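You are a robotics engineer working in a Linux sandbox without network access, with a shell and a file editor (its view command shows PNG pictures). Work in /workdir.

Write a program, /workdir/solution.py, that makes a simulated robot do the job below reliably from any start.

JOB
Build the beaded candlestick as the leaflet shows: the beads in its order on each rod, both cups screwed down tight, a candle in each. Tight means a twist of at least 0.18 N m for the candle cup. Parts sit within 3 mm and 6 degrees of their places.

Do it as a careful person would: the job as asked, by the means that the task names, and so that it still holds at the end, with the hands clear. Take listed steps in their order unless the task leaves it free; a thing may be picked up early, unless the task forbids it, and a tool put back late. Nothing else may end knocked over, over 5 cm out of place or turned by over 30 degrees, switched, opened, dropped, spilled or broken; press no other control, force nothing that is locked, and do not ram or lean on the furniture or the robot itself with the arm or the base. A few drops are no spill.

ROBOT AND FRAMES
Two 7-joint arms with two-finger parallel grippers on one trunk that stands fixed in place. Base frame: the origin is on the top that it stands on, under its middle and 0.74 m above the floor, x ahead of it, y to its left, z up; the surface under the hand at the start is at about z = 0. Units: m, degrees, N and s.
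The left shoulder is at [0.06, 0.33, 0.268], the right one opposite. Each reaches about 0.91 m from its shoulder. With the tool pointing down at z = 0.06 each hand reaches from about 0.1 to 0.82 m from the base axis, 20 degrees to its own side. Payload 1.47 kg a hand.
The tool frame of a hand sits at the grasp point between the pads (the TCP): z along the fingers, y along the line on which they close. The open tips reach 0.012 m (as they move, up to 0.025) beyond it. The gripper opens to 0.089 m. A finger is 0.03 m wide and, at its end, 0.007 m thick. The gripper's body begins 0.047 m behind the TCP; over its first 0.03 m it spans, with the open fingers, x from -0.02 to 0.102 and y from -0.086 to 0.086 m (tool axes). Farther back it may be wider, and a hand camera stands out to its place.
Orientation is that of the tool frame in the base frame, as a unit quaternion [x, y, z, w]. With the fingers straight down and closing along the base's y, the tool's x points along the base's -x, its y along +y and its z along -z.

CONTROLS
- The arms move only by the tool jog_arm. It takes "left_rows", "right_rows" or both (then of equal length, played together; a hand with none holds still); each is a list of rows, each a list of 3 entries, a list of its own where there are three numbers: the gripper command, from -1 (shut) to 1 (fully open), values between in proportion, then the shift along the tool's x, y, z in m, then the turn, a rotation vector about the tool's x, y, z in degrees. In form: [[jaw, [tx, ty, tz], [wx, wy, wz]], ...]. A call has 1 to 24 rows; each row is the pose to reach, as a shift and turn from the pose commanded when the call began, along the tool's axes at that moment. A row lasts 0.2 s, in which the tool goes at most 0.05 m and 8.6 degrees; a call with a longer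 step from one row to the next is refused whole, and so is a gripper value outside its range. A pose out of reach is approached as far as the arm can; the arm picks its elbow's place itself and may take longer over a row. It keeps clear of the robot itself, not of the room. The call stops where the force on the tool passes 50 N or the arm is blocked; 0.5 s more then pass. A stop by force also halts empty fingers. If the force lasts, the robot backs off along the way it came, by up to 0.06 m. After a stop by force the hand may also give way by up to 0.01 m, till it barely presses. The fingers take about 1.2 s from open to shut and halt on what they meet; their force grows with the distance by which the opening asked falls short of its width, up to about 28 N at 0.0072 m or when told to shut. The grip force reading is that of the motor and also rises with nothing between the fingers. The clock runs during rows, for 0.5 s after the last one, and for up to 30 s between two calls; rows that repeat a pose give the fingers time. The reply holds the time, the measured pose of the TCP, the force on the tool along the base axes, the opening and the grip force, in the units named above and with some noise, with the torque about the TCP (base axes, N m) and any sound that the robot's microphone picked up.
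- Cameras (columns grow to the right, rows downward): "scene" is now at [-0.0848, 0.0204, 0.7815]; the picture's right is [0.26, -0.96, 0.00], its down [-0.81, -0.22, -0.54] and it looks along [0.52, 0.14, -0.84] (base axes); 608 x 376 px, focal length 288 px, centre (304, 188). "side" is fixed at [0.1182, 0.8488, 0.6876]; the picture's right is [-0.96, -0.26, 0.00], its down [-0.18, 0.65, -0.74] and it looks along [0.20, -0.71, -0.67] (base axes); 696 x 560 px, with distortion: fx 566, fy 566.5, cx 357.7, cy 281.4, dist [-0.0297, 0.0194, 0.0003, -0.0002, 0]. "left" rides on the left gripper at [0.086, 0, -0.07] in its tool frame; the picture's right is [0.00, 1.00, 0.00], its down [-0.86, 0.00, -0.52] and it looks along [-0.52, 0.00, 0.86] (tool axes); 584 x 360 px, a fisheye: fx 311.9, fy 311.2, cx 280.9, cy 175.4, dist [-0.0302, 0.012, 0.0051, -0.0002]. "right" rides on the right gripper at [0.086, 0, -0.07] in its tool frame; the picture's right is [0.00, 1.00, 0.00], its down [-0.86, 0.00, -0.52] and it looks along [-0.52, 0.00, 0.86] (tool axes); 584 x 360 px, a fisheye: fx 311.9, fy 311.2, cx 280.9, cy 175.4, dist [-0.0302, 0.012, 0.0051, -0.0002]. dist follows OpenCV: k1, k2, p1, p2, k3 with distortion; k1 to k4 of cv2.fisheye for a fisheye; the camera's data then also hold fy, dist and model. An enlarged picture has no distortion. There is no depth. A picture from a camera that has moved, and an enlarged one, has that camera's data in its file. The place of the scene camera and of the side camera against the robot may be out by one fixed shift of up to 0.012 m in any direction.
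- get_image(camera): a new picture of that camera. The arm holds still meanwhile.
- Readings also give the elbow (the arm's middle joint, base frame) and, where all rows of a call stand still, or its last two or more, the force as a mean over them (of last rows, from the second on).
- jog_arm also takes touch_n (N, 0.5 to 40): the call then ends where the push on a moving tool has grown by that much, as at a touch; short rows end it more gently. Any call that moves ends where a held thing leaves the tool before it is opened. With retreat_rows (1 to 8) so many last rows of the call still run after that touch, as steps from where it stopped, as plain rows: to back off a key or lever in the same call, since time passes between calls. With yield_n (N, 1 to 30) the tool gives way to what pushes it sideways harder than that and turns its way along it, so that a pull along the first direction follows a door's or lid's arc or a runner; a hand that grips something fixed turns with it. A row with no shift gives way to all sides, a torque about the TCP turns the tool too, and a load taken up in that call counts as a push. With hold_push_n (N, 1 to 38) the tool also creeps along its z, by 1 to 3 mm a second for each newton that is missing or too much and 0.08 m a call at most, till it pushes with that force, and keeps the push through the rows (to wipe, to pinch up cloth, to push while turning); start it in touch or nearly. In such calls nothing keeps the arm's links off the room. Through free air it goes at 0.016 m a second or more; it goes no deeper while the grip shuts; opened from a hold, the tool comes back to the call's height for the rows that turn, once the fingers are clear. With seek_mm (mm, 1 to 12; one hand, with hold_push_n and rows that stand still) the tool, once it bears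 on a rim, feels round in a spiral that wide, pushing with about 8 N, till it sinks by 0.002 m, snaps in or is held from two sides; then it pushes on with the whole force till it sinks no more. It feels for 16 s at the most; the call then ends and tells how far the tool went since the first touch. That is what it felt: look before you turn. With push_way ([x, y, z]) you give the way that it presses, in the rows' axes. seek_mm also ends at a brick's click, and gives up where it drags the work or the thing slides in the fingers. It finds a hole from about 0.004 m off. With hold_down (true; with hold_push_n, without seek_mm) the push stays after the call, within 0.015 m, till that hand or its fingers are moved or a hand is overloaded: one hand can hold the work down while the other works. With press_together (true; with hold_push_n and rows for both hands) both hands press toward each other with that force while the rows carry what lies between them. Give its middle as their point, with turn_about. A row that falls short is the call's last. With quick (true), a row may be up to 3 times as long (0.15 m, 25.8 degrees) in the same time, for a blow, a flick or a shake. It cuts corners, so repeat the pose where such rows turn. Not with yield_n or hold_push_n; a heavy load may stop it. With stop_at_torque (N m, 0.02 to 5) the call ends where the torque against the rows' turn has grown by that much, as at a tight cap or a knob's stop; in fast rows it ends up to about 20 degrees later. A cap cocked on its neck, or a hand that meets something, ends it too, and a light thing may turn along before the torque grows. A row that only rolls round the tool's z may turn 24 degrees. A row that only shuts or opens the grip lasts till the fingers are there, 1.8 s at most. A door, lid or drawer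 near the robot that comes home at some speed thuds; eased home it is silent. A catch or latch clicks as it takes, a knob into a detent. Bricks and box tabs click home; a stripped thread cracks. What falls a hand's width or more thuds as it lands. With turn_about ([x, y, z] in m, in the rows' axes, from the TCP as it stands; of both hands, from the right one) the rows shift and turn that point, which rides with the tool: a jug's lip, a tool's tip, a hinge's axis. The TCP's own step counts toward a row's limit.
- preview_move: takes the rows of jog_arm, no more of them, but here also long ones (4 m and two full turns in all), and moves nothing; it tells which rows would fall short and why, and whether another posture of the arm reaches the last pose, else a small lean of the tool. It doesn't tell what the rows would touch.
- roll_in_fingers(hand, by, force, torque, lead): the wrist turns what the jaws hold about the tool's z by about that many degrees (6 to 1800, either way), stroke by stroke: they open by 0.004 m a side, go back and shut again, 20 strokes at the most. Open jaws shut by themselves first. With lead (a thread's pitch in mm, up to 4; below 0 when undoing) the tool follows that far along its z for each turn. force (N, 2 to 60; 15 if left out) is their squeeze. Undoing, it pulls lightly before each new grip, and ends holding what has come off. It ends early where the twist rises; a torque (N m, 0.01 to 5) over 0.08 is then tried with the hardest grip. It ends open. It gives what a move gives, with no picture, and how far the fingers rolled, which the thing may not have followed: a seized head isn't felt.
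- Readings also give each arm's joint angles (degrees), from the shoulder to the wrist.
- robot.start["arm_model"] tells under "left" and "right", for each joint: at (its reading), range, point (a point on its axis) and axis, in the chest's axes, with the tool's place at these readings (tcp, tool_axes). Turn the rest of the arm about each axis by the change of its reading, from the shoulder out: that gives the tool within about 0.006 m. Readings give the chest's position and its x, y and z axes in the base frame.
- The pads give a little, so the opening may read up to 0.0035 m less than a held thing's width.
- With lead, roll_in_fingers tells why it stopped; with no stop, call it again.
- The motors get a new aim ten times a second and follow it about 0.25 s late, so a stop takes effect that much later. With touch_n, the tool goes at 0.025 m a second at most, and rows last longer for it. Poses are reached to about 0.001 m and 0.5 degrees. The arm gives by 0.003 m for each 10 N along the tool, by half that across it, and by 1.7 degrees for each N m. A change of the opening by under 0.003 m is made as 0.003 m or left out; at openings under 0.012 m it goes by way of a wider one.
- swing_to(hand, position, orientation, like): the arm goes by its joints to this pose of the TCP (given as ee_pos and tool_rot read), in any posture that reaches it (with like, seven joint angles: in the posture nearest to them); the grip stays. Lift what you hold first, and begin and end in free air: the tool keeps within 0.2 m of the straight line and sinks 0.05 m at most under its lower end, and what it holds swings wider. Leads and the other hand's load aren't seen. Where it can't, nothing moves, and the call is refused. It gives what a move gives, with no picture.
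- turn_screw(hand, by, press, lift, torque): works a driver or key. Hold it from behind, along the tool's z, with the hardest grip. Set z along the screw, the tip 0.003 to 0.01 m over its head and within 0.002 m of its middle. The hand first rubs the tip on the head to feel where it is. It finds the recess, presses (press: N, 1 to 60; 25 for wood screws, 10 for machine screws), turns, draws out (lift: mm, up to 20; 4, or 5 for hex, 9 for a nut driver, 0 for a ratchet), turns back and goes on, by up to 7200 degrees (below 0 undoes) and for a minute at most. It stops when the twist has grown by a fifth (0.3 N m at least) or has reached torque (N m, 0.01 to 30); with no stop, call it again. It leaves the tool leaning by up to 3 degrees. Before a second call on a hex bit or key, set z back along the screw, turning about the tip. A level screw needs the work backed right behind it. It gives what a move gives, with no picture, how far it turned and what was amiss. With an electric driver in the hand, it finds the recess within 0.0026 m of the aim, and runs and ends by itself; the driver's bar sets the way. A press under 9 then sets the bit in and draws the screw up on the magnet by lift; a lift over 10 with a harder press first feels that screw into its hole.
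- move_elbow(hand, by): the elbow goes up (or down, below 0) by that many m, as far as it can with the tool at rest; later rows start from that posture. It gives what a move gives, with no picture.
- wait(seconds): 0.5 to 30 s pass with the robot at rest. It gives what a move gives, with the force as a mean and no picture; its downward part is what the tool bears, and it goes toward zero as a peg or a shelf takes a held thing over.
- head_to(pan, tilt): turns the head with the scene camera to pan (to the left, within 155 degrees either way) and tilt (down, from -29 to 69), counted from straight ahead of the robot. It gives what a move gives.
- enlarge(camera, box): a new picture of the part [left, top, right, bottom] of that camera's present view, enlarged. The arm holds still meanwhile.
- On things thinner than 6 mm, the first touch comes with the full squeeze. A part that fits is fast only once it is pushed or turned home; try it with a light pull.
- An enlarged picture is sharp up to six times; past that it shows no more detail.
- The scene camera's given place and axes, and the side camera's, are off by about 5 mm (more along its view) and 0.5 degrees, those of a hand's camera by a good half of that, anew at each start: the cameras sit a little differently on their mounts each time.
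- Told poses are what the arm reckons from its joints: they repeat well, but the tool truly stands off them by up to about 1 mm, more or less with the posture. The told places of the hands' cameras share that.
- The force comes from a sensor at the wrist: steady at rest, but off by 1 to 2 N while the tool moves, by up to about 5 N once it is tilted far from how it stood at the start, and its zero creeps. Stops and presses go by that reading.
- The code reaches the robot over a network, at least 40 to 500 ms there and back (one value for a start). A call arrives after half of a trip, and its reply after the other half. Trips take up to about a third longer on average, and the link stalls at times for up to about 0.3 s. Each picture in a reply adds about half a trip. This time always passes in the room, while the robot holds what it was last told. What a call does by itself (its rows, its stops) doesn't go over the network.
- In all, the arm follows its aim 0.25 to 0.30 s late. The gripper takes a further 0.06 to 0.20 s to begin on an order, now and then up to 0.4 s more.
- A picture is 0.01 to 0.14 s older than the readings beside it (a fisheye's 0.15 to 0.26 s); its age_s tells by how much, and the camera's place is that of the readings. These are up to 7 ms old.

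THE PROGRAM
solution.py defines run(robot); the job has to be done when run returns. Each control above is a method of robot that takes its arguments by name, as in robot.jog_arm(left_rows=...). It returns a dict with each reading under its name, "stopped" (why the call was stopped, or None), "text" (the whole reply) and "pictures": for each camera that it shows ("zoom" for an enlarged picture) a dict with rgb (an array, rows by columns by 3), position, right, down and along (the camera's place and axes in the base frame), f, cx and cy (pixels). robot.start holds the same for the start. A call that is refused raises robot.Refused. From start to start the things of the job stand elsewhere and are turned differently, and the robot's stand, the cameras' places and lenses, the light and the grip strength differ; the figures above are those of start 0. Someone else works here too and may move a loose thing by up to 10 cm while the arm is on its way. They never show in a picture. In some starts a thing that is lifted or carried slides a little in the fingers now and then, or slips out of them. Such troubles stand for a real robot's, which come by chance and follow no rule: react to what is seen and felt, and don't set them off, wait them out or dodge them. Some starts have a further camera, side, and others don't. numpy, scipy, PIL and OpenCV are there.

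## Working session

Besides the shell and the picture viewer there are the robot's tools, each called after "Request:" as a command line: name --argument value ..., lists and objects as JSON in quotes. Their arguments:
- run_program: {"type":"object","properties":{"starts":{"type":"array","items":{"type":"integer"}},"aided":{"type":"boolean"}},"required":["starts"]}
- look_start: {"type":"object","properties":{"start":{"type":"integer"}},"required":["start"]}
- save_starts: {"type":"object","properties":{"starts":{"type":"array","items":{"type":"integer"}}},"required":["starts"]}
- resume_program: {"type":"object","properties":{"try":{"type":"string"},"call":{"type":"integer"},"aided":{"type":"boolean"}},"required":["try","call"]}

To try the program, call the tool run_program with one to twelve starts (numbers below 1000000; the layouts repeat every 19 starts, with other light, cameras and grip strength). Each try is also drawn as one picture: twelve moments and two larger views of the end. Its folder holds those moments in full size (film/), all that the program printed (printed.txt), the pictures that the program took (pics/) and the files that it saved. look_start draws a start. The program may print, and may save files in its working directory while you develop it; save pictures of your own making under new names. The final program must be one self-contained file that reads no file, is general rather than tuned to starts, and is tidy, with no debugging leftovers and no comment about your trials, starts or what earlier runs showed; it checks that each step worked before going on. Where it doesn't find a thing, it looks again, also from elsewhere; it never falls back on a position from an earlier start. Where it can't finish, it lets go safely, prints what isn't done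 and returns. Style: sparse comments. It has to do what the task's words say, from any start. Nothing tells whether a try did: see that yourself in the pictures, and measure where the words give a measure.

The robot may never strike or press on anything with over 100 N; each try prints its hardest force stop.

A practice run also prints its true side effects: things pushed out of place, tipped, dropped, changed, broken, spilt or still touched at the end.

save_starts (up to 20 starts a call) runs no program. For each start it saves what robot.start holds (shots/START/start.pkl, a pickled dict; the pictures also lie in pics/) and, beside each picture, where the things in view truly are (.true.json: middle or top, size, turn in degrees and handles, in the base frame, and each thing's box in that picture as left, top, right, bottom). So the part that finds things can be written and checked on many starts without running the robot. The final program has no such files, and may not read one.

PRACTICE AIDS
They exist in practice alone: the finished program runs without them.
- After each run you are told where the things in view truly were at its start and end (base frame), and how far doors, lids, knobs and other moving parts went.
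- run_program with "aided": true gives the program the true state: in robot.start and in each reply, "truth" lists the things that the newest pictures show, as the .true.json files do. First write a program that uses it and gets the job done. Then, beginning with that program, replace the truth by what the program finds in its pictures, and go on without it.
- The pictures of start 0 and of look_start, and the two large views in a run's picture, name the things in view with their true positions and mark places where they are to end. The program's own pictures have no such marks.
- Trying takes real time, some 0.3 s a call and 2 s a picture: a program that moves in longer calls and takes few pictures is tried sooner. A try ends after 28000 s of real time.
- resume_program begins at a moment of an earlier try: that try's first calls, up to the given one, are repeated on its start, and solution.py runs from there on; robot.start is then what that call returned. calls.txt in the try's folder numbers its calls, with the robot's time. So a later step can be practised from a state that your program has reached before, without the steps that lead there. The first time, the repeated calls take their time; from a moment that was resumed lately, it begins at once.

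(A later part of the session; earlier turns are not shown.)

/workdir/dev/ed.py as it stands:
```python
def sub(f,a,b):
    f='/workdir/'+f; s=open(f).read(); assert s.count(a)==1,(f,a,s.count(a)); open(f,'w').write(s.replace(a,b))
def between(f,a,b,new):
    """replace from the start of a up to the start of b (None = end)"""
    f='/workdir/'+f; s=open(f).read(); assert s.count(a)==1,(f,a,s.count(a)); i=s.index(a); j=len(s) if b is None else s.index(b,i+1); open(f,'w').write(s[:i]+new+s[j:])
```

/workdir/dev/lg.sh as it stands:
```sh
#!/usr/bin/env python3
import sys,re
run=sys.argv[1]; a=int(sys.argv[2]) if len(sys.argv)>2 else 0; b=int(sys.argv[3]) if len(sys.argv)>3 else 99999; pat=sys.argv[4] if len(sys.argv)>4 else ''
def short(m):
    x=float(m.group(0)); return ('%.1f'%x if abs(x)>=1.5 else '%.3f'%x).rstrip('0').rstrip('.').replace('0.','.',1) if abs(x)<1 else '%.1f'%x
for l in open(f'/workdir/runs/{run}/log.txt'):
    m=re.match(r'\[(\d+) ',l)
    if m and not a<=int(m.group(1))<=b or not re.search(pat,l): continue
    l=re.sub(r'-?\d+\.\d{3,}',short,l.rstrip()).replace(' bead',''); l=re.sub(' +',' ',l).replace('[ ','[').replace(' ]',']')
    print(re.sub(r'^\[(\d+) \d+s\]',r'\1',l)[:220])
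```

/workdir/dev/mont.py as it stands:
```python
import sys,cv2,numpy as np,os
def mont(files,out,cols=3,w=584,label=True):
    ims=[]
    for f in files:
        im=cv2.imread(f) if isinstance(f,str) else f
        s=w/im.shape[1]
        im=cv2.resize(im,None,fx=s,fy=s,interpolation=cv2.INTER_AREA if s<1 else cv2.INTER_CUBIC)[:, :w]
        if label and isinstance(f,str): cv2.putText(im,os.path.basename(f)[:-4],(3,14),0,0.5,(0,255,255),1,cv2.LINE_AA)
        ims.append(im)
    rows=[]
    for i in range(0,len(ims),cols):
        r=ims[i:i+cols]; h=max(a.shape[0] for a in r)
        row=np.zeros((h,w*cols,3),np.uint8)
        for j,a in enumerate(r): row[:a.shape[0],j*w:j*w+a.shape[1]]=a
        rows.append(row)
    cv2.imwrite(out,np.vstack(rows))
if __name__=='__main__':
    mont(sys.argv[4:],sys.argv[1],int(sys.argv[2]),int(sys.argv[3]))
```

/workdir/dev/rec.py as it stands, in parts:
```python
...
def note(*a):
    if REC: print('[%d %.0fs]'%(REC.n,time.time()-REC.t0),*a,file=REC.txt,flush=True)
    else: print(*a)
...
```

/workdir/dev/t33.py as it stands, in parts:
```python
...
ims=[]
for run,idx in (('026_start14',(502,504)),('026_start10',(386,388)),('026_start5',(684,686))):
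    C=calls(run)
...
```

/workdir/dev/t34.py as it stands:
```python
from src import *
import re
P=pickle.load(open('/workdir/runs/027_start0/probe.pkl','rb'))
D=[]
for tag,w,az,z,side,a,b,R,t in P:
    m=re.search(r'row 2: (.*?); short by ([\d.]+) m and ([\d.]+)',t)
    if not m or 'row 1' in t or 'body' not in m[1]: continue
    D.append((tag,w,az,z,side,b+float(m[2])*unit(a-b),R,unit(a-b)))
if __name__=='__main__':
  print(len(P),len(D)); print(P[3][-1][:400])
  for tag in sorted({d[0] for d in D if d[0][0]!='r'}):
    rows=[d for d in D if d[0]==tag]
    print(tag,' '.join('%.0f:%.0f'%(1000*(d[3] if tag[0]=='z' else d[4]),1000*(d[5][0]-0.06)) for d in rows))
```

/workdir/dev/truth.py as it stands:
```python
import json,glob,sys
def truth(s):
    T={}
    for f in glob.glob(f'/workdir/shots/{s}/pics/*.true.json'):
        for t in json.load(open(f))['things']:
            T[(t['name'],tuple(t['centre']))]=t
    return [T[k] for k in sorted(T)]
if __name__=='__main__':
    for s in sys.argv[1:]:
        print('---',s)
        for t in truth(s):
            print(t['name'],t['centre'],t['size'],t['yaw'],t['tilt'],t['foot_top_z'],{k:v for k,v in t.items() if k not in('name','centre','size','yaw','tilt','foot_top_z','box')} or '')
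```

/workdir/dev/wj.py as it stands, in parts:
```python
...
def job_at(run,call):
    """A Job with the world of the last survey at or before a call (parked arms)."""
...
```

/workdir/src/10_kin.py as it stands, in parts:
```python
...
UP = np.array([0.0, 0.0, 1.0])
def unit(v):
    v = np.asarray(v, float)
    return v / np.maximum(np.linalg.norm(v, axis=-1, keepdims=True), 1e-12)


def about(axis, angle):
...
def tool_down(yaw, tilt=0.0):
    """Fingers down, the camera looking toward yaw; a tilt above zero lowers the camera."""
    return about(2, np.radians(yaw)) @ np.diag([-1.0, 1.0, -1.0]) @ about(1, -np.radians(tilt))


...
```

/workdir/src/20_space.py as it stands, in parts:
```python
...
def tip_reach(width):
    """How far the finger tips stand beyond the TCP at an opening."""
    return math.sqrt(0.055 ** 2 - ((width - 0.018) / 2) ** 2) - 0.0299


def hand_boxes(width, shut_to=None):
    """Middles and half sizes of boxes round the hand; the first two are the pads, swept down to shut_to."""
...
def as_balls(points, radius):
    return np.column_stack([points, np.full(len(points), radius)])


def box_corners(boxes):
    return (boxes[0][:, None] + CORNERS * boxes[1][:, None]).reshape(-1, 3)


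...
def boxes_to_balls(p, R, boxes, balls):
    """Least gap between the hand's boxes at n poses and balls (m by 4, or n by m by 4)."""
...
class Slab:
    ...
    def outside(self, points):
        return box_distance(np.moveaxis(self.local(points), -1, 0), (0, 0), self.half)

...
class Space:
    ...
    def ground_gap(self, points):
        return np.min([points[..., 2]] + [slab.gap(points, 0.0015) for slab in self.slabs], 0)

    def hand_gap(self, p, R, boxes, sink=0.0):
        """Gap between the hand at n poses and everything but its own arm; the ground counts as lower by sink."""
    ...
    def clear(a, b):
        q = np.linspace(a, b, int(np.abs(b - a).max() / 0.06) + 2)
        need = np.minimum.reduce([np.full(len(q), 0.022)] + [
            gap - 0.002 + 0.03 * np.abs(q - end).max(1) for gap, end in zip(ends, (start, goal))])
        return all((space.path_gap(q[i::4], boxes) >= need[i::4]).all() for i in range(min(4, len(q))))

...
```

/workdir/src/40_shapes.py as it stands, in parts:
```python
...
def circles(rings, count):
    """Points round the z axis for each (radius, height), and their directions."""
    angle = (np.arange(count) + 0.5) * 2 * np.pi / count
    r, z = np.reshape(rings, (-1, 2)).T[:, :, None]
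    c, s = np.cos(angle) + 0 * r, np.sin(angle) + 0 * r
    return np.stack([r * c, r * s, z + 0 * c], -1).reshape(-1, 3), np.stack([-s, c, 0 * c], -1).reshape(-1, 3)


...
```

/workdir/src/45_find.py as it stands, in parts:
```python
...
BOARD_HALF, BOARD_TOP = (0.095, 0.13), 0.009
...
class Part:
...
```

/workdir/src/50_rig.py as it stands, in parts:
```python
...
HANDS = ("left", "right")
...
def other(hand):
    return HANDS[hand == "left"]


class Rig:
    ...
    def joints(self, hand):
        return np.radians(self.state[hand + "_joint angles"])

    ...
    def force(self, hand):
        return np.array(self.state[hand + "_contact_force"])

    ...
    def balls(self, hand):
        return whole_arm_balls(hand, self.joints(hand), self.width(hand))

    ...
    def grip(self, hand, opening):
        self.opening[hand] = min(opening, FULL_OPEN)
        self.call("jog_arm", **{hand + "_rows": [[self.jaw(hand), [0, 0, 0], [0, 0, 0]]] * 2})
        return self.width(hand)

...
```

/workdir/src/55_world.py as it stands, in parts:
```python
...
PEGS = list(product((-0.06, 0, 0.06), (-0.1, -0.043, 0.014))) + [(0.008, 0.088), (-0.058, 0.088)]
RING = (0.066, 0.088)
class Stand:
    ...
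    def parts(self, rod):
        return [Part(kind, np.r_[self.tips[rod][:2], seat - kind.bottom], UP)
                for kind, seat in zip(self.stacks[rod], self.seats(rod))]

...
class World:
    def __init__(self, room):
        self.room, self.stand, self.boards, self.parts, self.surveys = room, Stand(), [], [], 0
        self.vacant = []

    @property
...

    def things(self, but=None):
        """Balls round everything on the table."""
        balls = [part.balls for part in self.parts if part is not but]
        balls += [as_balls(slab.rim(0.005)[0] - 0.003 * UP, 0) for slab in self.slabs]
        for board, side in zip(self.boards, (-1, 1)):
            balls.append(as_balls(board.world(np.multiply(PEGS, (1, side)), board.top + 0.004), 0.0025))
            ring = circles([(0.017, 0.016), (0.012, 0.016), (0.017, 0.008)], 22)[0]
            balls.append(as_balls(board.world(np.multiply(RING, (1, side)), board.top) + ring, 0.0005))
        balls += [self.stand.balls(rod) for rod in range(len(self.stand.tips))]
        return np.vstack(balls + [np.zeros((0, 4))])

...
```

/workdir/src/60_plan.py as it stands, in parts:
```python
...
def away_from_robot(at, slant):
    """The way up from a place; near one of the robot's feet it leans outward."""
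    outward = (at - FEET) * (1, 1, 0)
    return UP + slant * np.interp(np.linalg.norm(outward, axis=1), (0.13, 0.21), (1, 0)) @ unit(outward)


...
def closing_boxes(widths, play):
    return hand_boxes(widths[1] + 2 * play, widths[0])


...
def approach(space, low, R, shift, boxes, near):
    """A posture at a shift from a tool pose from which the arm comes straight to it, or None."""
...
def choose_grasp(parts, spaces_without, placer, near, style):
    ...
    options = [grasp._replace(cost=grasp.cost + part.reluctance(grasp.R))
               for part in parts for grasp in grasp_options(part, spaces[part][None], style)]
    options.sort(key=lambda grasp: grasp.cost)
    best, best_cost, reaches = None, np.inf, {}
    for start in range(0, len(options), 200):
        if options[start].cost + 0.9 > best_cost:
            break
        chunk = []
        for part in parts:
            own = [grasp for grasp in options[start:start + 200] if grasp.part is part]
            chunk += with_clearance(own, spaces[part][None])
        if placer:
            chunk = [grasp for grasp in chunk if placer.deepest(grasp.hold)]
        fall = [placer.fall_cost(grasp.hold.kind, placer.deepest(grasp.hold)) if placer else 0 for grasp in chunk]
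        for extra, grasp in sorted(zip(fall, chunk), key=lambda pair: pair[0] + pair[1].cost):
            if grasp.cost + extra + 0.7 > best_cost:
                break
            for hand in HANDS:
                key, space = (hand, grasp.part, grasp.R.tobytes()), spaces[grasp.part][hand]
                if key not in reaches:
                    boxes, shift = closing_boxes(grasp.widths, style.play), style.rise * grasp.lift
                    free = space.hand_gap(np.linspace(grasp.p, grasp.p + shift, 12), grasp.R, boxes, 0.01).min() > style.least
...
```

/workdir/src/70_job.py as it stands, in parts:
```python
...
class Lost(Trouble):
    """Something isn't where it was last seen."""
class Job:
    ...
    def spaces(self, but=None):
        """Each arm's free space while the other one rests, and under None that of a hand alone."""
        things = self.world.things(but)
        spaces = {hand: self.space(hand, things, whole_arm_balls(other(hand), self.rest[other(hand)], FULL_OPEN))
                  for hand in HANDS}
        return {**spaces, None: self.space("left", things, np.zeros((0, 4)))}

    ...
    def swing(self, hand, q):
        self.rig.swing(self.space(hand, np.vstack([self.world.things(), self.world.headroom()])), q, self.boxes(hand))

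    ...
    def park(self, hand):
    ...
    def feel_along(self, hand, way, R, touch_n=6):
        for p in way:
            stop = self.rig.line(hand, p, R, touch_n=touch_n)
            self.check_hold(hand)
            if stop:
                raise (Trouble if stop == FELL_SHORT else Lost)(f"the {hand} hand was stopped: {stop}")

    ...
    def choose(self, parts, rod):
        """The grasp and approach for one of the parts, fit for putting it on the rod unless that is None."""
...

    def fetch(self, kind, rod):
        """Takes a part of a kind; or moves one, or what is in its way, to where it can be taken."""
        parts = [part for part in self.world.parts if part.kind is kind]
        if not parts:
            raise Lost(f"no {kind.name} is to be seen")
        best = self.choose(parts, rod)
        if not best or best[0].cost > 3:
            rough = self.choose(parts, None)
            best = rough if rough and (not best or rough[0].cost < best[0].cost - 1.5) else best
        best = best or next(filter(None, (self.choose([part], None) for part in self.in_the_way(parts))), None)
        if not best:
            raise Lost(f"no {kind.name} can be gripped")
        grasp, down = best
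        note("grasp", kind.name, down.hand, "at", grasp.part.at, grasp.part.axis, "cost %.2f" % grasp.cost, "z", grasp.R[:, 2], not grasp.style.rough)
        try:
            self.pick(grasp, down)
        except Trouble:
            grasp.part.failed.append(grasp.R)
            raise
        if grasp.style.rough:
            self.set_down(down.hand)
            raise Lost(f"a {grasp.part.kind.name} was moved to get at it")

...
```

```bash
cd /workdir/dev && export OMP_NUM_THREADS=1 OPENBLAS_NUM_THREADS=1; cat > t35.py <<'E'
import t34,t19
from src import *
A=[(0.33,d[1],d[5],d[6],d[0][1]) for d in t34.D if d[0][0]=='r']
B=[(d[1][1],0.089,d[2],d[3],d[5]) for d in t19.D if abs(d[1][1])>.1]
def model(spec): return np.array([(x+(r-b)*math.cos(a),y+(r-b)*math.sin(a),z,b) for x,r,b,zs,step in spec for y,z,a in product((.33,-.33),zs,np.arange(-2.1,2.11,step))])
def show(G):
  print(len(G))
  for name,S in(('narrow',A),('open',B)):
    g=np.array([boxes_to_balls(p[None],R[None],hand_boxes(w),G)[0] for y,w,p,R,ro in S])*1000; z=np.array([s[2][2] for s in S]); ro=np.array([s[4] for s in S])
    for r in(0,180):
      for lo,hi in((0,.012),(.012,.02),(.02,.035),(.035,.06),(.06,.1),(.1,.2)):
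        m=(z>lo)&(z<=hi)&(ro==r)
        if m.sum(): print(name,r,lo,hi,m.sum(),np.percentile(g[m],[2,10,30,50,70,90,98]).round(1))
show(model([(0.075,0.069,0.004,(0.04,),0.07),(0.075,0.069,0.016,(0.055,0.07,0.085),0.21),(0.065,0.07,0.023,(0.1,0.125,0.15,0.175),0.3)]))
E
python3 t35.py; cd ..; dev/lg.sh 026_start5 680 720 'seen|grasp'; dev/lg.sh 026_start10 380 460 'seen|grasp'
```

```text
368
narrow 0 0 0.012 38 [-5.9 -1.5  1.8  2.4  2.8  3.2  5. ]
narrow 0 0.012 0.02 34 [-2.1  1.2  1.8  2.2  2.7  3.2  5.3]
narrow 0 0.02 0.035 76 [-1.1 -0.   1.2  2.   2.6  3.   4. ]
narrow 0 0.035 0.06 81 [-1.  -0.6  0.5  1.   1.5  2.2  3.9]
narrow 180 0 0.012 43 [-14.6 -13.9 -11.6  -6.8  -1.4   3.5  12. ]
narrow 180 0.012 0.02 43 [-15.7 -12.5  -9.3  -4.1   2.4   9.7  23.4]
narrow 180 0.02 0.035 76 [-13.6 -11.7  -9.4  -3.4   1.9   3.1  16.4]
narrow 180 0.035 0.06 79 [-13.7  -8.3  -1.7   0.    1.    2.3  24.2]
open 0 0 0.012 89 [-5.2 -2.7  0.4  1.7  2.8  4.  10.2]
open 0 0.012 0.02 45 [-7.3  0.   1.5  2.2  2.7  3.3  7.5]
open 0 0.02 0.035 89 [-4.8 -0.1  0.8  1.5  2.3  3.7 14.3]
open 0 0.035 0.06 94 [-4.9 -1.2 -0.6  0.2  0.9  1.9 10.7]
open 0 0.06 0.1 122 [-5.5 -2.  -0.8 -0.3  0.3  1.2  4.9]
open 0 0.1 0.2 148 [-8.9 -7.1 -3.9 -2.1 -0.8  0.7  2.2]
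open 180 0 0.012 105 [-17.8 -16.3 -11.7  -7.    1.5   9.6  38.4]
open 180 0.012 0.02 47 [-14.3 -13.4  -7.4  -2.6   2.9   8.1  14.4]
open 180 0.02 0.035 74 [-14.6 -13.   -8.   -1.4   1.1   3.5  16. ]
open 180 0.035 0.06 102 [-17.4 -13.4  -7.4  -1.5   0.3   1.7   9.4]
open 180 0.06 0.1 118 [-20.5 -16.7 -10.4  -1.    0.7  15.5  32.4]
open 180 0.1 0.2 154 [-7.4 -1.6 11.  21.2 33.1 43.7 55.4]
686 seen spacer [.14 .278 .009] [-.693 -.136 .708] d [-1.7 .463 -.751] edges 0.63 colour 0.92
690 grasp spacer left at [.142 .278 .01] [-.693 -.136 .708] cost 7.83 z [-.725 .248 -.643] False
696 seen spacer [.14 .278 .009] [-.677 -.123 .725] d [-1.5 .35 -1.3] edges 0.70 colour 0.91
700 grasp spacer left at [.142 .278 .011] [-.677 -.123 .725] cost 9.73 z [-.721 .258 -.643] False
706 seen spacer [0.14 .278 .009] [-.68 -.136 .72] d [-1.7 .461 -1.5] edges 0.77 colour 0.93
381 grasp disc left at [.143 .38 .011] [-.663 .016 .748] cost 5.20 z [-0.76 -.415 -0.5] False
388 seen disc [.143 .38 .011] [-.673 -.001 .739] d [.029 -.517 .289] edges 0.80 colour 0.91
392 grasp disc left at [.143 .38 .011] [-.673 -.001 .739] cost 6.89 z [-.75 -.434 -0.5] False
398 seen disc [.143 .38 .012] [-.674 -.001 .739] d [.041 -.498 .478] edges 0.80 colour 0.92
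443 grasp disc left at [.144 .38 .011] [-.668 -.008 .744] cost 7.79 z [-.834 -.234 -0.5] False
450 seen disc [.143 .38 .011] [-.674 -.001 .739] d [-1.0 .098 .066] edges 0.80 colour 0.91
454 grasp disc left at [.144 .38 .011] [-.674 -.001 .739] cost 9.38 z [-.836 -.225 -0.5] False
460 seen disc [.143 .38 .012] [-.675 -0 .738] d [-.736 .012 .32] edges 0.80 colour 0.91
```

```bash
cd /workdir/dev && export OMP_NUM_THREADS=1 OPENBLAS_NUM_THREADS=1; python3 - <<'E'
from ed import *
f='src/20_space.py'
between(f,"# The robot's own guard halts","FEET =",'''# The robot's own guard halts a hand well short of the shoulder posts: rings of balls (x, radius, ball, height).
GUARD_RINGS = ([(0.075, 0.0722, 0.004, 0.04)] + [(0.075, 0.0715, 0.016, z) for z in (0.055, 0.07, 0.085)]
               + [(0.065, 0.07, 0.023, z) for z in (0.1, 0.125, 0.15, 0.175)])
GUARDED_POSTS = np.array([(x + (r - ball) * math.cos(a), y + (r - ball) * math.sin(a), z, ball)
                          for (x, r, ball, z), y in product(GUARD_RINGS, (0.33, -0.33)) for a in np.arange(-2.1, 2.11, 14 * ball)])
''')
E
cat > t23.py <<'E'
from wj import *
def tryit(run,call,at,axis=None):
    j=job_at(run,call); w=j.world
    p=min(w.parts,key=lambda p:np.linalg.norm(p.at[:2]-at[:2])); p.failed=[]
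    if axis is not None:
        q=Part(p.kind,np.array(at),unit(axis),.7,.9); w.parts[w.parts.index(p)]=q; p=q
    for rod in(0,None):
        t=time.time(); b=j.choose([p],rod)
        print(run,p.kind.name,p.at,p.axis.round(2),rod,b and '%.2f %s z %s y %s lift %s hold %s open %.3f play %.4f'%(b[0].cost,b[1].hand,b[0].R[:,2].round(2),b[0].R[:,1].round(2),b[0].lift.round(2),b[0].hold.at,b[0].widths[1],b[0].style.play),b and np.degrees(b[1].q).round(),'%.0fs'%(time.time()-t))
if __name__=='__main__':
  tryit('026_start14',490,(0.15,.31)); tryit('026_start10',380,(.143,.379));tryit('026_start5',680,(.14,.28));tryit('026_start5',680,(.141,.278,.01),(-.68,-.13,.72));tryit('026_start5',330,(.14,.40))
E
python3 t23.py
```

```text
026_start14 small bead [0.1497 0.3101 0.0114] [ 0.91  0.39 -0.13] 0 None None 0s
026_start14 small bead [0.1497 0.3101 0.0114] [ 0.91  0.39 -0.13] None 3.86 right z [-0.34  0.04 -0.94] y [-0.12 -0.99  0.  ] lift [ 0.49 -0.06  1.  ] hold [-0.004   0.      0.0206] open 0.024 play 0.0040 [65. 48.  2. 48. 18. 90. 72.] 0s
026_start10 disc bead [0.1431 0.3799 0.0113] [-0.67  0.    0.74] 0 None None 0s
026_start10 disc bead [0.1431 0.3799 0.0113] [-0.67  0.    0.74] None None None 1s
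026_start5 spacer bead [0.1418 0.2777 0.0095] [-1.    0.02  0.09] 0 None None 0s
026_start5 spacer bead [0.1418 0.2777 0.0095] [-1.    0.02  0.09] None None None 1s
026_start5 spacer bead [0.141 0.278 0.01 ] [-0.68 -0.13  0.72] 0 None None 0s
026_start5 spacer bead [0.141 0.278 0.01 ] [-0.68 -0.13  0.72] None None None 1s
026_start5 spacer bead [0.1417 0.4039 0.0095] [ 0.99 -0.06 -0.09] 0 2.35 left z [-0.58  0.04 -0.81] y [-0.06 -1.    0.  ] lift [ 0.84 -0.05  1.  ] hold [0.011  0.     0.0181] open 0.019 play 0.0040 [-16. -18.   6. 151.  -7.  81. -12.] 0s
026_start5 spacer bead [0.1417 0.4039 0.0095] [ 0.99 -0.06 -0.09] None 4.11 left z [-0.75 -0.15 -0.64] y [-0.2   0.98  0.  ] lift [0.42 0.09 1.  ] hold [-0.0122  0.      0.016 ] open 0.020 play 0.0040 [  61.  -39.  -71.  132.  -20.  115. -156.] 0s
```

```bash
cd /workdir/dev && export OMP_NUM_THREADS=1 OPENBLAS_NUM_THREADS=1; cat > t36.py <<'E'
from wj import *
rng=np.random.default_rng(0)
def explore(run,call,at,axis=None,play=0.003):
    j=job_at(run,call); w=j.world
    p=min(w.parts,key=lambda p:np.linalg.norm(p.at[:2]-at[:2])); p.failed=[]
    if axis is not None:
        q=Part(p.kind,np.array(at),unit(axis),.7,.9); w.parts[w.parts.index(p)]=q; p=q
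    sp=j.spaces(p)[None]; k=p.kind; N=40000
    yaw,tilt,roll=rng.uniform(110,250,N),rng.uniform(15,68,N),rng.uniform(-35,35,N)
    R=np.array([tool_down(a,b)@about(2,math.radians(c)) for a,b,c in zip(yaw,tilt,roll)])
    off,dep=rng.uniform(-.015,.015,N),rng.uniform(-0.003,0.01,N); wd=2*k.radius
    mid=np.column_stack([off,0*off,tip_reach(wd)-dep]); P=p.at-np.einsum('nij,nj->ni',R,mid)
    boxes=closing_boxes((wd,wd),play); c=P[:,None]+box_corners(boxes)@R.transpose(0,2,1)
    ok=np.flatnonzero(sp.ground_gap(c).min(1)>0.0002)
    g=sp.hand_gap(P[ok],R[ok],boxes,0.01); gg=boxes_to_balls(P[ok],R[ok],boxes,GUARDED_POSTS)
    good=ok[g>0.0005]; m=np.minimum(dep,0.016-np.abs(off))[good]
    print(run,k.name,len(ok),len(good))
    for i in good[np.argsort(-m)[:5]]: print('  yaw %.0f tilt %.0f roll %.0f off %.1f dep %.1f'%(yaw[i],tilt[i],roll[i],off[i]*1e3,dep[i]*1e3),'axis',(p.axis@R[i]).round(2))
explore('026_start14',490,(0.15,.31)); explore('026_start10',380,(.143,.379));explore('026_start5',680,(.141,.278,.01),(-.68,-.13,.72))
E
python3 t36.py
```

```text
026_start14 small bead 7875 430
  yaw 164 tilt 28 roll 1 off 1.8 dep 4.5 axis [ 0.73 -0.64 -0.24]
  yaw 161 tilt 16 roll -1 off -9.3 dep 3.0 axis [ 0.75 -0.65 -0.08]
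  yaw 162 tilt 16 roll 9 off -11.4 dep 2.6 axis [ 0.64 -0.76 -0.07]
  yaw 166 tilt 16 roll -8 off -11.2 dep 2.5 axis [ 0.88 -0.47 -0.09]
  yaw 191 tilt 20 roll 20 off -1.9 dep 2.4 axis [ 0.82 -0.53 -0.21]
026_start10 disc bead 1189 14
  yaw 250 tilt 30 roll 29 off 7.5 dep 0.2 axis [-0.81 -0.28 -0.53]
  yaw 246 tilt 24 roll 34 off 2.8 dep -0.7 axis [-0.8  -0.2  -0.56]
  yaw 243 tilt 35 roll 26 off 5.7 dep -0.8 axis [-0.87 -0.24 -0.43]
  yaw 245 tilt 25 roll 34 off 1.8 dep -0.9 axis [-0.81 -0.2  -0.56]
  yaw 237 tilt 39 roll 13 off 9.5 dep -0.9 axis [-0.86 -0.37 -0.35]
026_start5 spacer bead 995 6
  yaw 118 tilt 38 roll -30 off 7.9 dep -1.3 axis [-0.85  0.28 -0.44]
  yaw 118 tilt 40 roll -23 off 9.6 dep -1.6 axis [-0.83  0.37 -0.42]
  yaw 135 tilt 43 roll -8 off 11.7 dep -1.7 axis [-0.85  0.46 -0.27]
  yaw 115 tilt 22 roll -31 off 2.3 dep -2.6 axis [-0.71  0.35 -0.6 ]
  yaw 139 tilt 45 roll -10 off 10.8 dep -2.7 axis [-0.89  0.4  -0.2 ]
```

```bash
cd /workdir/dev && export OMP_NUM_THREADS=1 OPENBLAS_NUM_THREADS=1; cat > t37.py <<'E'
from wj import *
j=job_at('026_start14',490); w=j.world; p=min(w.parts,key=lambda p:np.linalg.norm(p.at[:2]-(.15,.31))); sp=j.spaces(p)[None]
print([(b.middle,np.degrees(b.yaw)) for b in w.boards],[(q.kind.name,q.at) for q in w.parts if np.linalg.norm(q.at-p.at)<.12])
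for t,off,dep in((50,-.008,.007),(50,.008,.007),(45,.008,.007),(60,.008,.005),(60,.011,.009),(30,0.004,.005)):
    R=tool_down(165,t); wd=2*p.kind.radius; P=p.at-R@(off,0,tip_reach(wd)-dep); boxes=closing_boxes((wd,wd),.003); c=P+box_corners(boxes)@R.T
    print(t,off,dep,'ground',sp.ground_gap(c).min().round(4),[ (n,boxes_to_balls(P[None],R[None],boxes,b).round(4)) for n,b in(('things',sp.things),('robot',sp.robot),('guard',GUARDED_POSTS))])
E
python3 t37.py
```

```text
[(array([ 0.2945, -0.1011]), np.float64(0.08114569573895496)), (array([0.2948, 0.4326]), np.float64(0.12201407609618464))] [('small bead', array([0.1497, 0.3101, 0.0114])), ('round bead', array([0.2594, 0.2888, 0.012 ]))]
50 -0.008 0.007 ground -0.0278 [('things', array([-0.0051])), ('robot', array([0.0191])), ('guard', array([0.0163]))]
50 0.008 0.007 ground -0.0156 [('things', array([-0.0171])), ('robot', array([0.0177])), ('guard', array([0.0004]))]
45 0.008 0.007 ground -0.0049 [('things', array([-0.0158])), ('robot', array([0.0161])), ('guard', array([-0.0007]))]
60 0.008 0.005 ground -0.0353 [('things', array([-0.0082])), ('robot', array([0.022])), ('guard', array([0.0018]))]
60 0.011 0.009 ground -0.0347 [('things', array([-0.0082])), ('robot', array([0.0181])), ('guard', array([-0.0012]))]
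30 0.004 0.005 ground 0.001 [('things', array([0.0072])), ('robot', array([0.0133])), ('guard', array([-0.001]))]
```

```bash
cd /workdir/dev && export OMP_NUM_THREADS=1 OPENBLAS_NUM_THREADS=1; sed -i 's/rng.uniform(-35,35,N)$/rng.uniform(-35,35,N)+180/; s/N=40000/N=80000/; s/rng.uniform(15,68,N)/rng.uniform(35,75,N)/' t36.py; python3 t36.py
```

```text
026_start14 small bead 11315 172
  yaw 152 tilt 58 roll 180 off -8.0 dep 7.0 axis [-0.45  0.77 -0.46]
  yaw 163 tilt 49 roll 179 off -6.4 dep 4.9 axis [-0.62  0.62 -0.49]
  yaw 155 tilt 56 roll 176 off -7.3 dep 4.7 axis [-0.52  0.71 -0.48]
  yaw 147 tilt 59 roll 175 off -8.1 dep 4.5 axis [-0.46  0.79 -0.41]
  yaw 153 tilt 51 roll 182 off -6.2 dep 4.0 axis [-0.48  0.78 -0.41]
026_start10 disc bead 2765 48
  yaw 245 tilt 60 roll 194 off -13.3 dep 2.9 axis [ 0.91  0.4  -0.13]
  yaw 243 tilt 59 roll 194 off -13.4 dep 1.9 axis [ 0.91  0.39 -0.12]
  yaw 238 tilt 56 roll 197 off -10.6 dep 0.8 axis [ 0.94  0.31 -0.12]
  yaw 249 tilt 61 roll 194 off -11.5 dep 0.7 axis [ 0.89  0.43 -0.16]
  yaw 242 tilt 50 roll 199 off -11.4 dep 0.7 axis [ 0.92  0.31 -0.24]
026_start5 spacer bead 2565 4
  yaw 178 tilt 65 roll 183 off -10.9 dep -0.4 axis [ 0.93 -0.21  0.31]
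  yaw 133 tilt 65 roll 154 off -12.6 dep -1.8 axis [ 0.98 -0.18  0.03]
  yaw 136 tilt 48 roll 168 off -11.4 dep -1.8 axis [ 0.9  -0.39 -0.18]
  yaw 133 tilt 48 roll 175 off -12.1 dep -2.4 axis [ 0.83 -0.51 -0.21]
```

```bash
cd /workdir/dev && export OMP_NUM_THREADS=1 OPENBLAS_NUM_THREADS=1; cat > t38.py <<'E'
from wj import *
rng=np.random.default_rng(0)
def explore(run,call,at,axis=None,way=1):
    j=job_at(run,call); w=j.world
    p=min(w.parts,key=lambda p:np.linalg.norm(p.at[:2]-at[:2])); p.failed=[]
    if axis is not None:
        q=Part(p.kind,np.array(at),unit(axis),.7,.9); w.parts[w.parts.index(p)]=q; p=q
    sp=j.spaces(p)[None]; k=p.kind; N=60000; u=np.array([0,way,0.])
    yaw,tilt,roll=rng.uniform(90,270,N),rng.uniform(15,70,N),rng.integers(0,4,N)*90+rng.normal(0,12,N)
    R=np.array([tool_down(a,b)@about(2,math.radians(c)) for a,b,c in zip(yaw,tilt,roll)])
    boxes=hand_boxes(0); tipc=box_corners(boxes)[:16]
    C=tipc@R.transpose(0,2,1); low=C[np.arange(N),C[...,2].argmin(1)]
    dx,h=rng.uniform(-.02,.02,N),rng.uniform(.001,.012,N)
    P=np.column_stack([p.at[0]+dx,p.at[1]+0*dx,h])-low
    c=P[:,None]+box_corners(boxes)@R.transpose(0,2,1); ok=np.flatnonzero(sp.ground_gap(c).min(1)>0.0005)
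    P,R=P[ok],R[ok]
    # slide back until clear of the bead
    s=np.full(len(P),0.05)
    for _ in range(12):
        g=boxes_to_balls(P-s[:,None]*u,R,boxes,p.balls[::3]); s-=np.maximum(g-0.003,0)
        s=np.maximum(s,-0.03)
    P=P-s[:,None]*u
    g=sp.hand_gap(P,R,boxes,0.01); good=np.flatnonzero((g>0.001)&(s>-0.029))
    for t in(0.02,0.04): good=good[sp.hand_gap(P[good]+t*u,R[good],boxes,0.01)>0.001]
    line=np.r_[p.at[:2],0.007]+np.outer(np.arange(0,-0.04,-0.002),u)
    m=-boxes_to_balls(P[good],R[good],(boxes[0][:1]*(1,0,1),boxes[1][:1]*(1,2,1)),as_balls(line,0))
    print(run,k.name,len(ok),len(good))
    for i in np.argsort(-m)[:8]:
        a=ok[good[i]]; print('  m %.1f yaw %.0f tilt %.0f roll %.0f dx %.1f h %.1f gap %.1f'%(m[i]*1e3,yaw[a],tilt[a],roll[a],dx[a]*1e3,h[a]*1e3,g[good[i]]*1e3),'arm',[bool(approach(j.spaces(p)[hd],P[good[i]],R[good[i]],0.1*away_from_robot(p.at,1.2),boxes,j.rig.joints(hd))) for hd in HANDS])
explore('026_start14',490,(0.15,.31),None,-1); explore('026_start10',380,(.143,.379));explore('026_start5',680,(.141,.278,.01),(-.68,-.13,.72),-1)
E
python3 t38.py
```

```text
026_start14 small bead 43234 2251
  m 3.6 yaw 201 tilt 46 roll 266 dx 2.9 h 1.3 gap 6.6 arm [True, False]
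  m 3.6 yaw 203 tilt 44 roll 95 dx -3.3 h 1.2 gap 11.1 arm [True, False]
  m 3.5 yaw 143 tilt 46 roll 267 dx -8.3 h 1.2 gap 5.5 arm [True, False]
  m 3.4 yaw 205 tilt 42 roll 267 dx 10.5 h 1.1 gap 10.4 arm [True, False]
  m 3.4 yaw 214 tilt 42 roll 89 dx 13.9 h 1.4 gap 9.6 arm [True, False]
  m 3.2 yaw 151 tilt 50 roll 272 dx 7.3 h 1.7 gap 2.8 arm [True, True]
  m 3.2 yaw 205 tilt 47 roll 92 dx -9.5 h 1.7 gap 6.9 arm [True, False]
  m 3.1 yaw 205 tilt 46 roll 86 dx 3.5 h 1.9 gap 6.0 arm [True, False]
026_start10 disc bead 25548 224
  m -1.4 yaw 224 tilt 39 roll 279 dx 0.9 h 8.1 gap 2.7 arm [True, False]
  m -1.8 yaw 239 tilt 43 roll 95 dx -0.5 h 8.7 gap 3.2 arm [True, False]
  m -2.1 yaw 251 tilt 48 roll 281 dx -1.2 h 8.8 gap 4.5 arm [True, False]
  m -2.1 yaw 235 tilt 42 roll 275 dx -2.6 h 8.9 gap 3.9 arm [True, False]
  m -2.3 yaw 243 tilt 37 roll 92 dx -1.9 h 9.3 gap 3.5 arm [True, False]
  m -2.4 yaw 233 tilt 45 roll 273 dx -2.6 h 9.2 gap 4.1 arm [True, False]
  m -2.5 yaw 249 tilt 42 roll 287 dx 1.0 h 9.1 gap 4.6 arm [True, False]
  m -2.6 yaw 239 tilt 48 roll 102 dx 0.6 h 9.5 gap 4.9 arm [True, False]
026_start5 spacer bead 27520 489
  m -2.1 yaw 159 tilt 45 roll 266 dx -0.5 h 9.0 gap 4.4 arm [True, True]
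  m -2.5 yaw 150 tilt 39 roll 267 dx 0.1 h 9.4 gap 4.0 arm [True, True]
  m -2.7 yaw 140 tilt 41 roll 90 dx 18.0 h 9.6 gap 3.7 arm [True, True]
  m -2.8 yaw 142 tilt 42 roll 79 dx 2.2 h 8.8 gap 4.2 arm [True, True]
  m -2.8 yaw 129 tilt 49 roll 253 dx -1.4 h 9.5 gap 5.8 arm [True, True]
  m -3.0 yaw 141 tilt 48 roll 260 dx -2.0 h 9.5 gap 5.2 arm [True, False]
  m -3.2 yaw 214 tilt 40 roll 91 dx 1.3 h 9.8 gap 4.2 arm [True, False]
  m -3.2 yaw 135 tilt 49 roll 260 dx 0.6 h 10.1 gap 5.6 arm [True, True]
```

```bash
cd /workdir/dev && export OMP_NUM_THREADS=1 OPENBLAS_NUM_THREADS=1; cat > t39.py <<'E'
from wj import *
def tryit(run,call,at,axis=UP,shift=0.028):
    j=job_at(run,call); w=j.world
    p=min(w.parts,key=lambda p:np.linalg.norm(p.at[:2]-at[:2])); p.failed=[]
    w.boards[1].middle[0]+=shift
    for o in w.parts:
        if o is not p and w.boards[1].outside(o.at)<0.03: w.parts[w.parts.index(o)]=Part(o.kind,o.at+(shift,0,0),o.axis)
    q=Part(p.kind,np.array(at),unit(axis),.7,.9); w.parts[w.parts.index(p)]=q; p=q
    for rod in(0,None):
        t=time.time(); b=j.choose([p],rod)
        print(run,p.kind.name,p.at,rod,b and '%.2f %s z %s y %s lift %s hold %s open %.3f play %.4f'%(b[0].cost,b[1].hand,b[0].R[:,2].round(2),b[0].R[:,1].round(2),b[0].lift.round(2),b[0].hold.at,b[0].widths[1],b[0].style.play),b and np.degrees(b[1].q).round(),'%.0fs'%(time.time()-t))
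    print(w.boards[1].middle,np.degrees(w.boards[1].yaw))
for dx in(0,0.003):
  tryit('026_start10',380,(.143+dx,.379,.006));tryit('026_start5',680,(.141+dx,.278,.006))
tryit('026_start5',680,(.135,.278,.00945),(1,0,0))
tryit('026_start5',680,(.15,.33,.006))
E
python3 t39.py
```

```text
026_start10 disc bead [0.143 0.379 0.006] 0 2.60 left z [-0.54 -0.54 -0.64] y [-0.71  0.71  0.  ] lift [0.82 0.82 1.  ] hold [-0.0122  0.      0.0214] open 0.026 play 0.0040 [-118.   28.   80.  131.  -14.   95. -156.] 0s
026_start10 disc bead [0.143 0.379 0.006] None 2.60 left z [-0.54 -0.54 -0.64] y [-0.71  0.71  0.  ] lift [0.82 0.82 1.  ] hold [-0.0122  0.      0.0214] open 0.026 play 0.0040 [-118.   28.   80.  131.  -14.   95. -156.] 0s
[0.2727 0.3812] 0.11571540828582859
026_start5 spacer bead [0.141 0.278 0.006] 0 2.60 left z [-0.54  0.54 -0.64] y [0.71 0.71 0.  ] lift [ 0.35 -0.35  1.  ] hold [-0.0122  0.      0.0215] open 0.019 play 0.0040 [ 132.  -54.  -75.  129.  -21.  118. -138.] 0s
026_start5 spacer bead [0.141 0.278 0.006] None 2.60 left z [-0.54  0.54 -0.64] y [0.71 0.71 0.  ] lift [ 0.35 -0.35  1.  ] hold [-0.0122  0.      0.0215] open 0.019 play 0.0040 [ 132.  -54.  -75.  129.  -21.  118. -138.] 0s
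[0.2721 0.3802] 0.03203850956145066
026_start10 disc bead [0.146 0.379 0.006] 0 2.61 left z [-0.54 -0.54 -0.64] y [-0.71  0.71  0.  ] lift [0.34 0.34 1.  ] hold [-0.0122  0.      0.0214] open 0.026 play 0.0040 [  46.  -47.  -75.  130.  -15.  112. -138.] 0s
026_start10 disc bead [0.146 0.379 0.006] None 2.61 left z [-0.54 -0.54 -0.64] y [-0.71  0.71  0.  ] lift [0.34 0.34 1.  ] hold [-0.0122  0.      0.0214] open 0.026 play 0.0040 [  46.  -47.  -75.  130.  -15.  112. -138.] 0s
[0.2727 0.3812] 0.11571540828582859
026_start5 spacer bead [0.144 0.278 0.006] 0 2.60 left z [-0.66  0.38 -0.64] y [0.5  0.87 0.  ] lift [ 0.43 -0.25  1.  ] hold [-0.0122  0.      0.0215] open 0.019 play 0.0040 [ 121.  -50.  -76.  128.  -18.  115. -138.] 0s
026_start5 spacer bead [0.144 0.278 0.006] None 2.60 left z [-0.54  0.54 -0.64] y [0.71 0.71 0.  ] lift [ 0.34 -0.34  1.  ] hold [-0.0122  0.      0.0215] open 0.019 play 0.0040 [ 133.  -54.  -75.  128.  -22.  118. -138.] 0s
[0.2721 0.3802] 0.03203850956145066
026_start5 spacer bead [0.135  0.278  0.0095] 0 None None 0s
026_start5 spacer bead [0.135  0.278  0.0095] None 3.20 left z [-0.66  0.38 -0.64] y [0.5  0.87 0.  ] lift [ 1.04 -0.6   1.  ] hold [-0.008   0.      0.0205] open 0.020 play 0.0040 [ -45.   31.   81.  130.  -16.   97. -156.] 1s
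[0.2721 0.3802] 0.03203850956145066
026_start5 cup [0.15  0.33  0.006] 0 2.09 left z [-0.5   0.   -0.87] y [-0. -1.  0.] lift [ 1.2 -0.   1. ] hold [0.0035 0.     0.0255] open 0.027 play 0.0040 [  0. -13.  -0. 146.  -0.  78.  -0.] 1s
026_start5 cup [0.15  0.33  0.006] None 2.09 left z [-0.5   0.   -0.87] y [-0. -1.  0.] lift [ 1.2 -0.   1. ] hold [0.0035 0.     0.0255] open 0.027 play 0.0040 [  0. -13.  -0. 146.  -0.  78.  -0.] 1s
[0.2721 0.3802] 0.03203850956145066
```

```bash
cd /workdir/dev && export OMP_NUM_THREADS=1 OPENBLAS_NUM_THREADS=1; python3 - <<'E'
from ed import *
f='src/55_world.py'
sub(f,"        self.vacant = []\n","        self.vacant, self.board_shifts = [], [0, 0]\n")
sub(f,'''        for board, side in zip(self.boards, (-1, 1)):
            balls.append(as_balls(board.world(np.multiply(PEGS, (1, side)), board.top + 0.004), 0.0025))
            ring = circles([(0.017, 0.016), (0.012, 0.016), (0.017, 0.008)], 22)[0]
            balls.append(as_balls(board.world(np.multiply(RING, (1, side)), board.top) + ring, 0.0005))
''','''        ring = circles([(0.017, 0.016), (0.012, 0.016), (0.017, 0.008)], 22)[0]
        for k in range(len(self.boards)):
            balls += [as_balls(self.on_board(k, PEGS) + 0.004 * UP, 0.0025), as_balls(self.on_board(k, RING) + ring, 0.0005)]
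''')
sub(f,'''    def things(self, but=None):''','''    def on_board(self, k, spots):
        return self.boards[k].world(np.multiply(spots, (1, 1 if k else -1)), BOARD_TOP)

    def things(self, but=None):''')
f='src/70_job.py'
sub(f,'''    def fetch(self, kind, rod):''','''    def shift_board(self, part):
        """Slides a board a little way off a part at its edge, by a bare peg."""
        rig, world, shut, spaces = self.rig, self.world, hand_boxes(0), self.spaces()
        k = np.argmin([board.outside(part.at) for board in world.boards])
        board = world.boards[k]
        if abs(board.outside(part.at)) > 0.03 or world.board_shifts[k] == 2:
            return
        local = board.local(part.at)
        edge = np.argmax(np.abs(local) - board.half)
        way = -np.sign(local[edge]) * about(2, board.yaw)[:, edge]
        pegs = sorted(world.on_board(k, PEGS), key=lambda peg: np.linalg.norm(np.cross(peg - part.at, way)) - 0.2 * peg @ way)
        for peg, yaw, hand in product(pegs, range(0, 360, 90), HANDS):
            R = tool_down(math.degrees(board.yaw) + yaw)
            p = peg + (tip_reach(0) + 0.0025) * UP - (0.007 + (box_corners(shut)[:16] @ (way @ R)).max()) * way
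            end = p + 0.028 * way
            places = np.vstack([np.linspace(p, p + 0.2 * UP, 12), end + 0.03 * UP])
            down = (spaces[hand].hand_gap(places, R, shut, 0.01).min() > 0.003
                    and approach(spaces[hand], p, R, (world.stand.top + 0.025) * UP, shut, rig.joints(hand)))
            if down:
                self.park(other(hand))
                rig.grip(hand, 0)
                self.swing(hand, down.q)
                self.feel_along(hand, [p], R)
                world.board_shifts[k] += 1
                part.failed.clear()
                stop = rig.line(hand, end, speed=0.02, touch_n=12)
                note("shift", peg, stop, rig.force(hand))
                rig.line(hand, rig.aim[hand][0] - 0.003 * way)
                raise Lost("a board was moved to get at a part")

    def fetch(self, kind, rod):''')
sub(f,'''        if not best:
            raise Lost(f"no {kind.name} can be gripped")
''','''        for part in parts:
            if not best or part is best[0].part and len(part.failed) > 2:
                self.shift_board(part)
        if not best:
            raise Lost(f"no {kind.name} can be gripped")
''')
E
cd ..; dev/lg.sh 026_start15 590 830 | cut -c1-170
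```

```text
591 twist [0. 0.17 0.27 0.31]
596 grasp dish left at [.215 .541 .014] [0. 0. 1.] cost 1.08 z [.123 -.123 -.985] True
606 seen dish [.215 0.54 .014] [0. 0. 1.] d [.18 -1.0 -.324] edges 0.89 colour 0.48
608 down [.231 .138 -.175] [0.4 -0.2 -1.3] hold [-.001 0. .017] [.174 0. -.985]
609 grip .054 [-0.4 -0.6 2.]
610 stopped jog_arm stopped in row 2 (left hand): the held thing left the tool; the commanded pose is now the measu
610 TEXT stopped in row 2 (left hand): the held thing left the tool; the commanded pose is now the measured one
610 TROUBLE the dish slipped out of the fingers
653 survey tips [array([.239, .174, .172]), array([.338, .157, .136])] 4 weak []
653 grasp dish left at [.216 .542 .014] [0. 0. 1.] cost 0.92 z [.455 -.455 -.766] True
659 seen dish [.216 .54 .013] [0. 0. 1.] d [.084 -1.3 -.646] edges 0.90 colour 0.27
661 down [-.097 .1 -.333] [-0.2 0.3 -1.6] hold [-.003 0. .016] [.643 0. -.766]
662 grip .053 [-0.4 1.7 1.2]
667 held across -0.2 along -0.3 turn 0 0.68 vs 0.68
667 aim hold [-2.1 -.006 17.3] [.646 0 -.763] 0.68 mouth [.239 .174 .173] [.178 .062 .715] 0.75
669 held across -0.2 along -0.3 turn 1 0.73 vs 0.73
669 aim hold [-2.2 -.027 17.2] [.644 .01 -.764] 0.73 mouth [.239 .173 .171] [.265 -.329 -.761] 0.75
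672 enter False [-.001 -.111 7.7] [0.2 0. 0.2]
673 lower False [-.001 -.31 11.0] [-0.4 0.2 -0.2] fall 0
677 confirm [-0.32 -.495 -.956] 0.76 0.23
679 confirm [-.276 -.538 -1.2] 0.70 0.12
681 confirm [-.414 -.456 -1.6] 0.78 0.35
681 grasp cup right at [.346 -.221 .022] [-.117 -.993 .016] cost 0.77 z [.018 .157 -.988] True
690 seen cup [.346 -.218 .022] [-.121 -.991 -.048] d [.332 2.8 .095] edges 0.80 colour 0.80
692 down [-.184 -.112 -.009] [-0.3 0.6 0.2] hold [-.015 -0. .014] [.985 0. -.174]
693 grip .026 [-0.2 0.5 0.6]
699 held across -0.1 along 1.1 turn 9 0.47 vs 0.39
699 aim hold [-15.0 -.013 14.2] [.943 -.001 -.334] 0.47 mouth [.239 .174 .172] [-.273 .916 .429] 0.72
701 held across -0.2 along 2.2 turn 8 0.52 vs 0.28
701 aim hold [-15.1 -.098 14.2] [.952 .004 -.307] 0.52 mouth [.239 .174 .172] [-.785 1.0 -.226] 0.73
704 enter True [-.872 .29 .182] [0.3 -0.1 1.3]
705 lean [0.8 -2. 8.3]
708 enter True [.717 .643 .127] [-0.7 -0.1 1.5]
709 lean [-3.4 -1.5 8.8]
712 enter True [.389 2.1 .134] [-0.5 -0.6 1.5]
713 lean [-0.9 -3.2 8.9]
715 TROUBLE the cup didn't go on
719 held across -1.9 along 3.7 turn 11 0.54 vs 0.22
719 aim hold [-16.2 .03 12.9] [.931 0 -.364] 0.54 mouth [.234 .173 .172] [-4.6 -1.4 .218] 0.55
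721 held across -1.9 along 4.0 turn 11 0.60 vs 0.30
721 aim hold [-16.2 -.031 12.9] [.932 .001 -.362] 0.60 mouth [.234 .173 .172] [-4.9 -1.5 .205] 0.65
724 enter True [-1.4 .418 -1.4] [-0.1 -1.6 1.3]
727 enter True [2.1 -.396 -.1] [-0.3 -0.7 1.3]
728 lean [-2.7 -0.8 7.7]
731 enter True [.996 -.132 -.201] [-1.2 -0.7 0.5]
732 lean [-1. 0. 7.]
734 TROUBLE the cup didn't go on
738 held across -0.3 along 4.3 turn 25 0.65 vs 0.31
738 aim hold [-16.2 .032 15.0] [.821 .004 -.571] 0.65 mouth [.232 .182 .172] [-1.4 9.0 -.014] 0.21
740 held across -0.4 along 3.8 turn 24 0.61 vs 0.26
740 aim hold [-16.3 .036 14.9] [.827 .004 -.562] 0.61 mouth [.232 .173 .172] [-1.9 .276 -.018] 0.01
740 TROUBLE the rod isn't where it was
782 survey tips [array([.19, .189, .172]), array([.289, .174, .136])] 2 weak []
789 held across -1.1 along 5.2 turn 28 0.74 vs 0.26
789 aim hold [-16.7 -.021 14.4] [.79 .004 -.614] 0.74 mouth [.189 .19 .172] [-.366 .646 .465] 0.58
791 held across -1.1 along 5.1 turn 28 0.70 vs 0.24
791 aim hold [-16.8 .052 14.4] [.792 .001 -0.61] 0.70 mouth [.189 .19 .172] [-.734 .565 -.071] 0.54
794 enter True [-.633 .166 -3.2] [-0.2 -0.5 0.9]
797 enter True [.34 .157 .098] [0.1 -0.5 0.9]
798 lean [-1.4 -3.4 7.1]
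801 enter True [.58 .186 .005] [-0.3 -0.5 1.]
802 lean [-0.3 0.4 6.2]
804 TROUBLE the cup didn't go on
```

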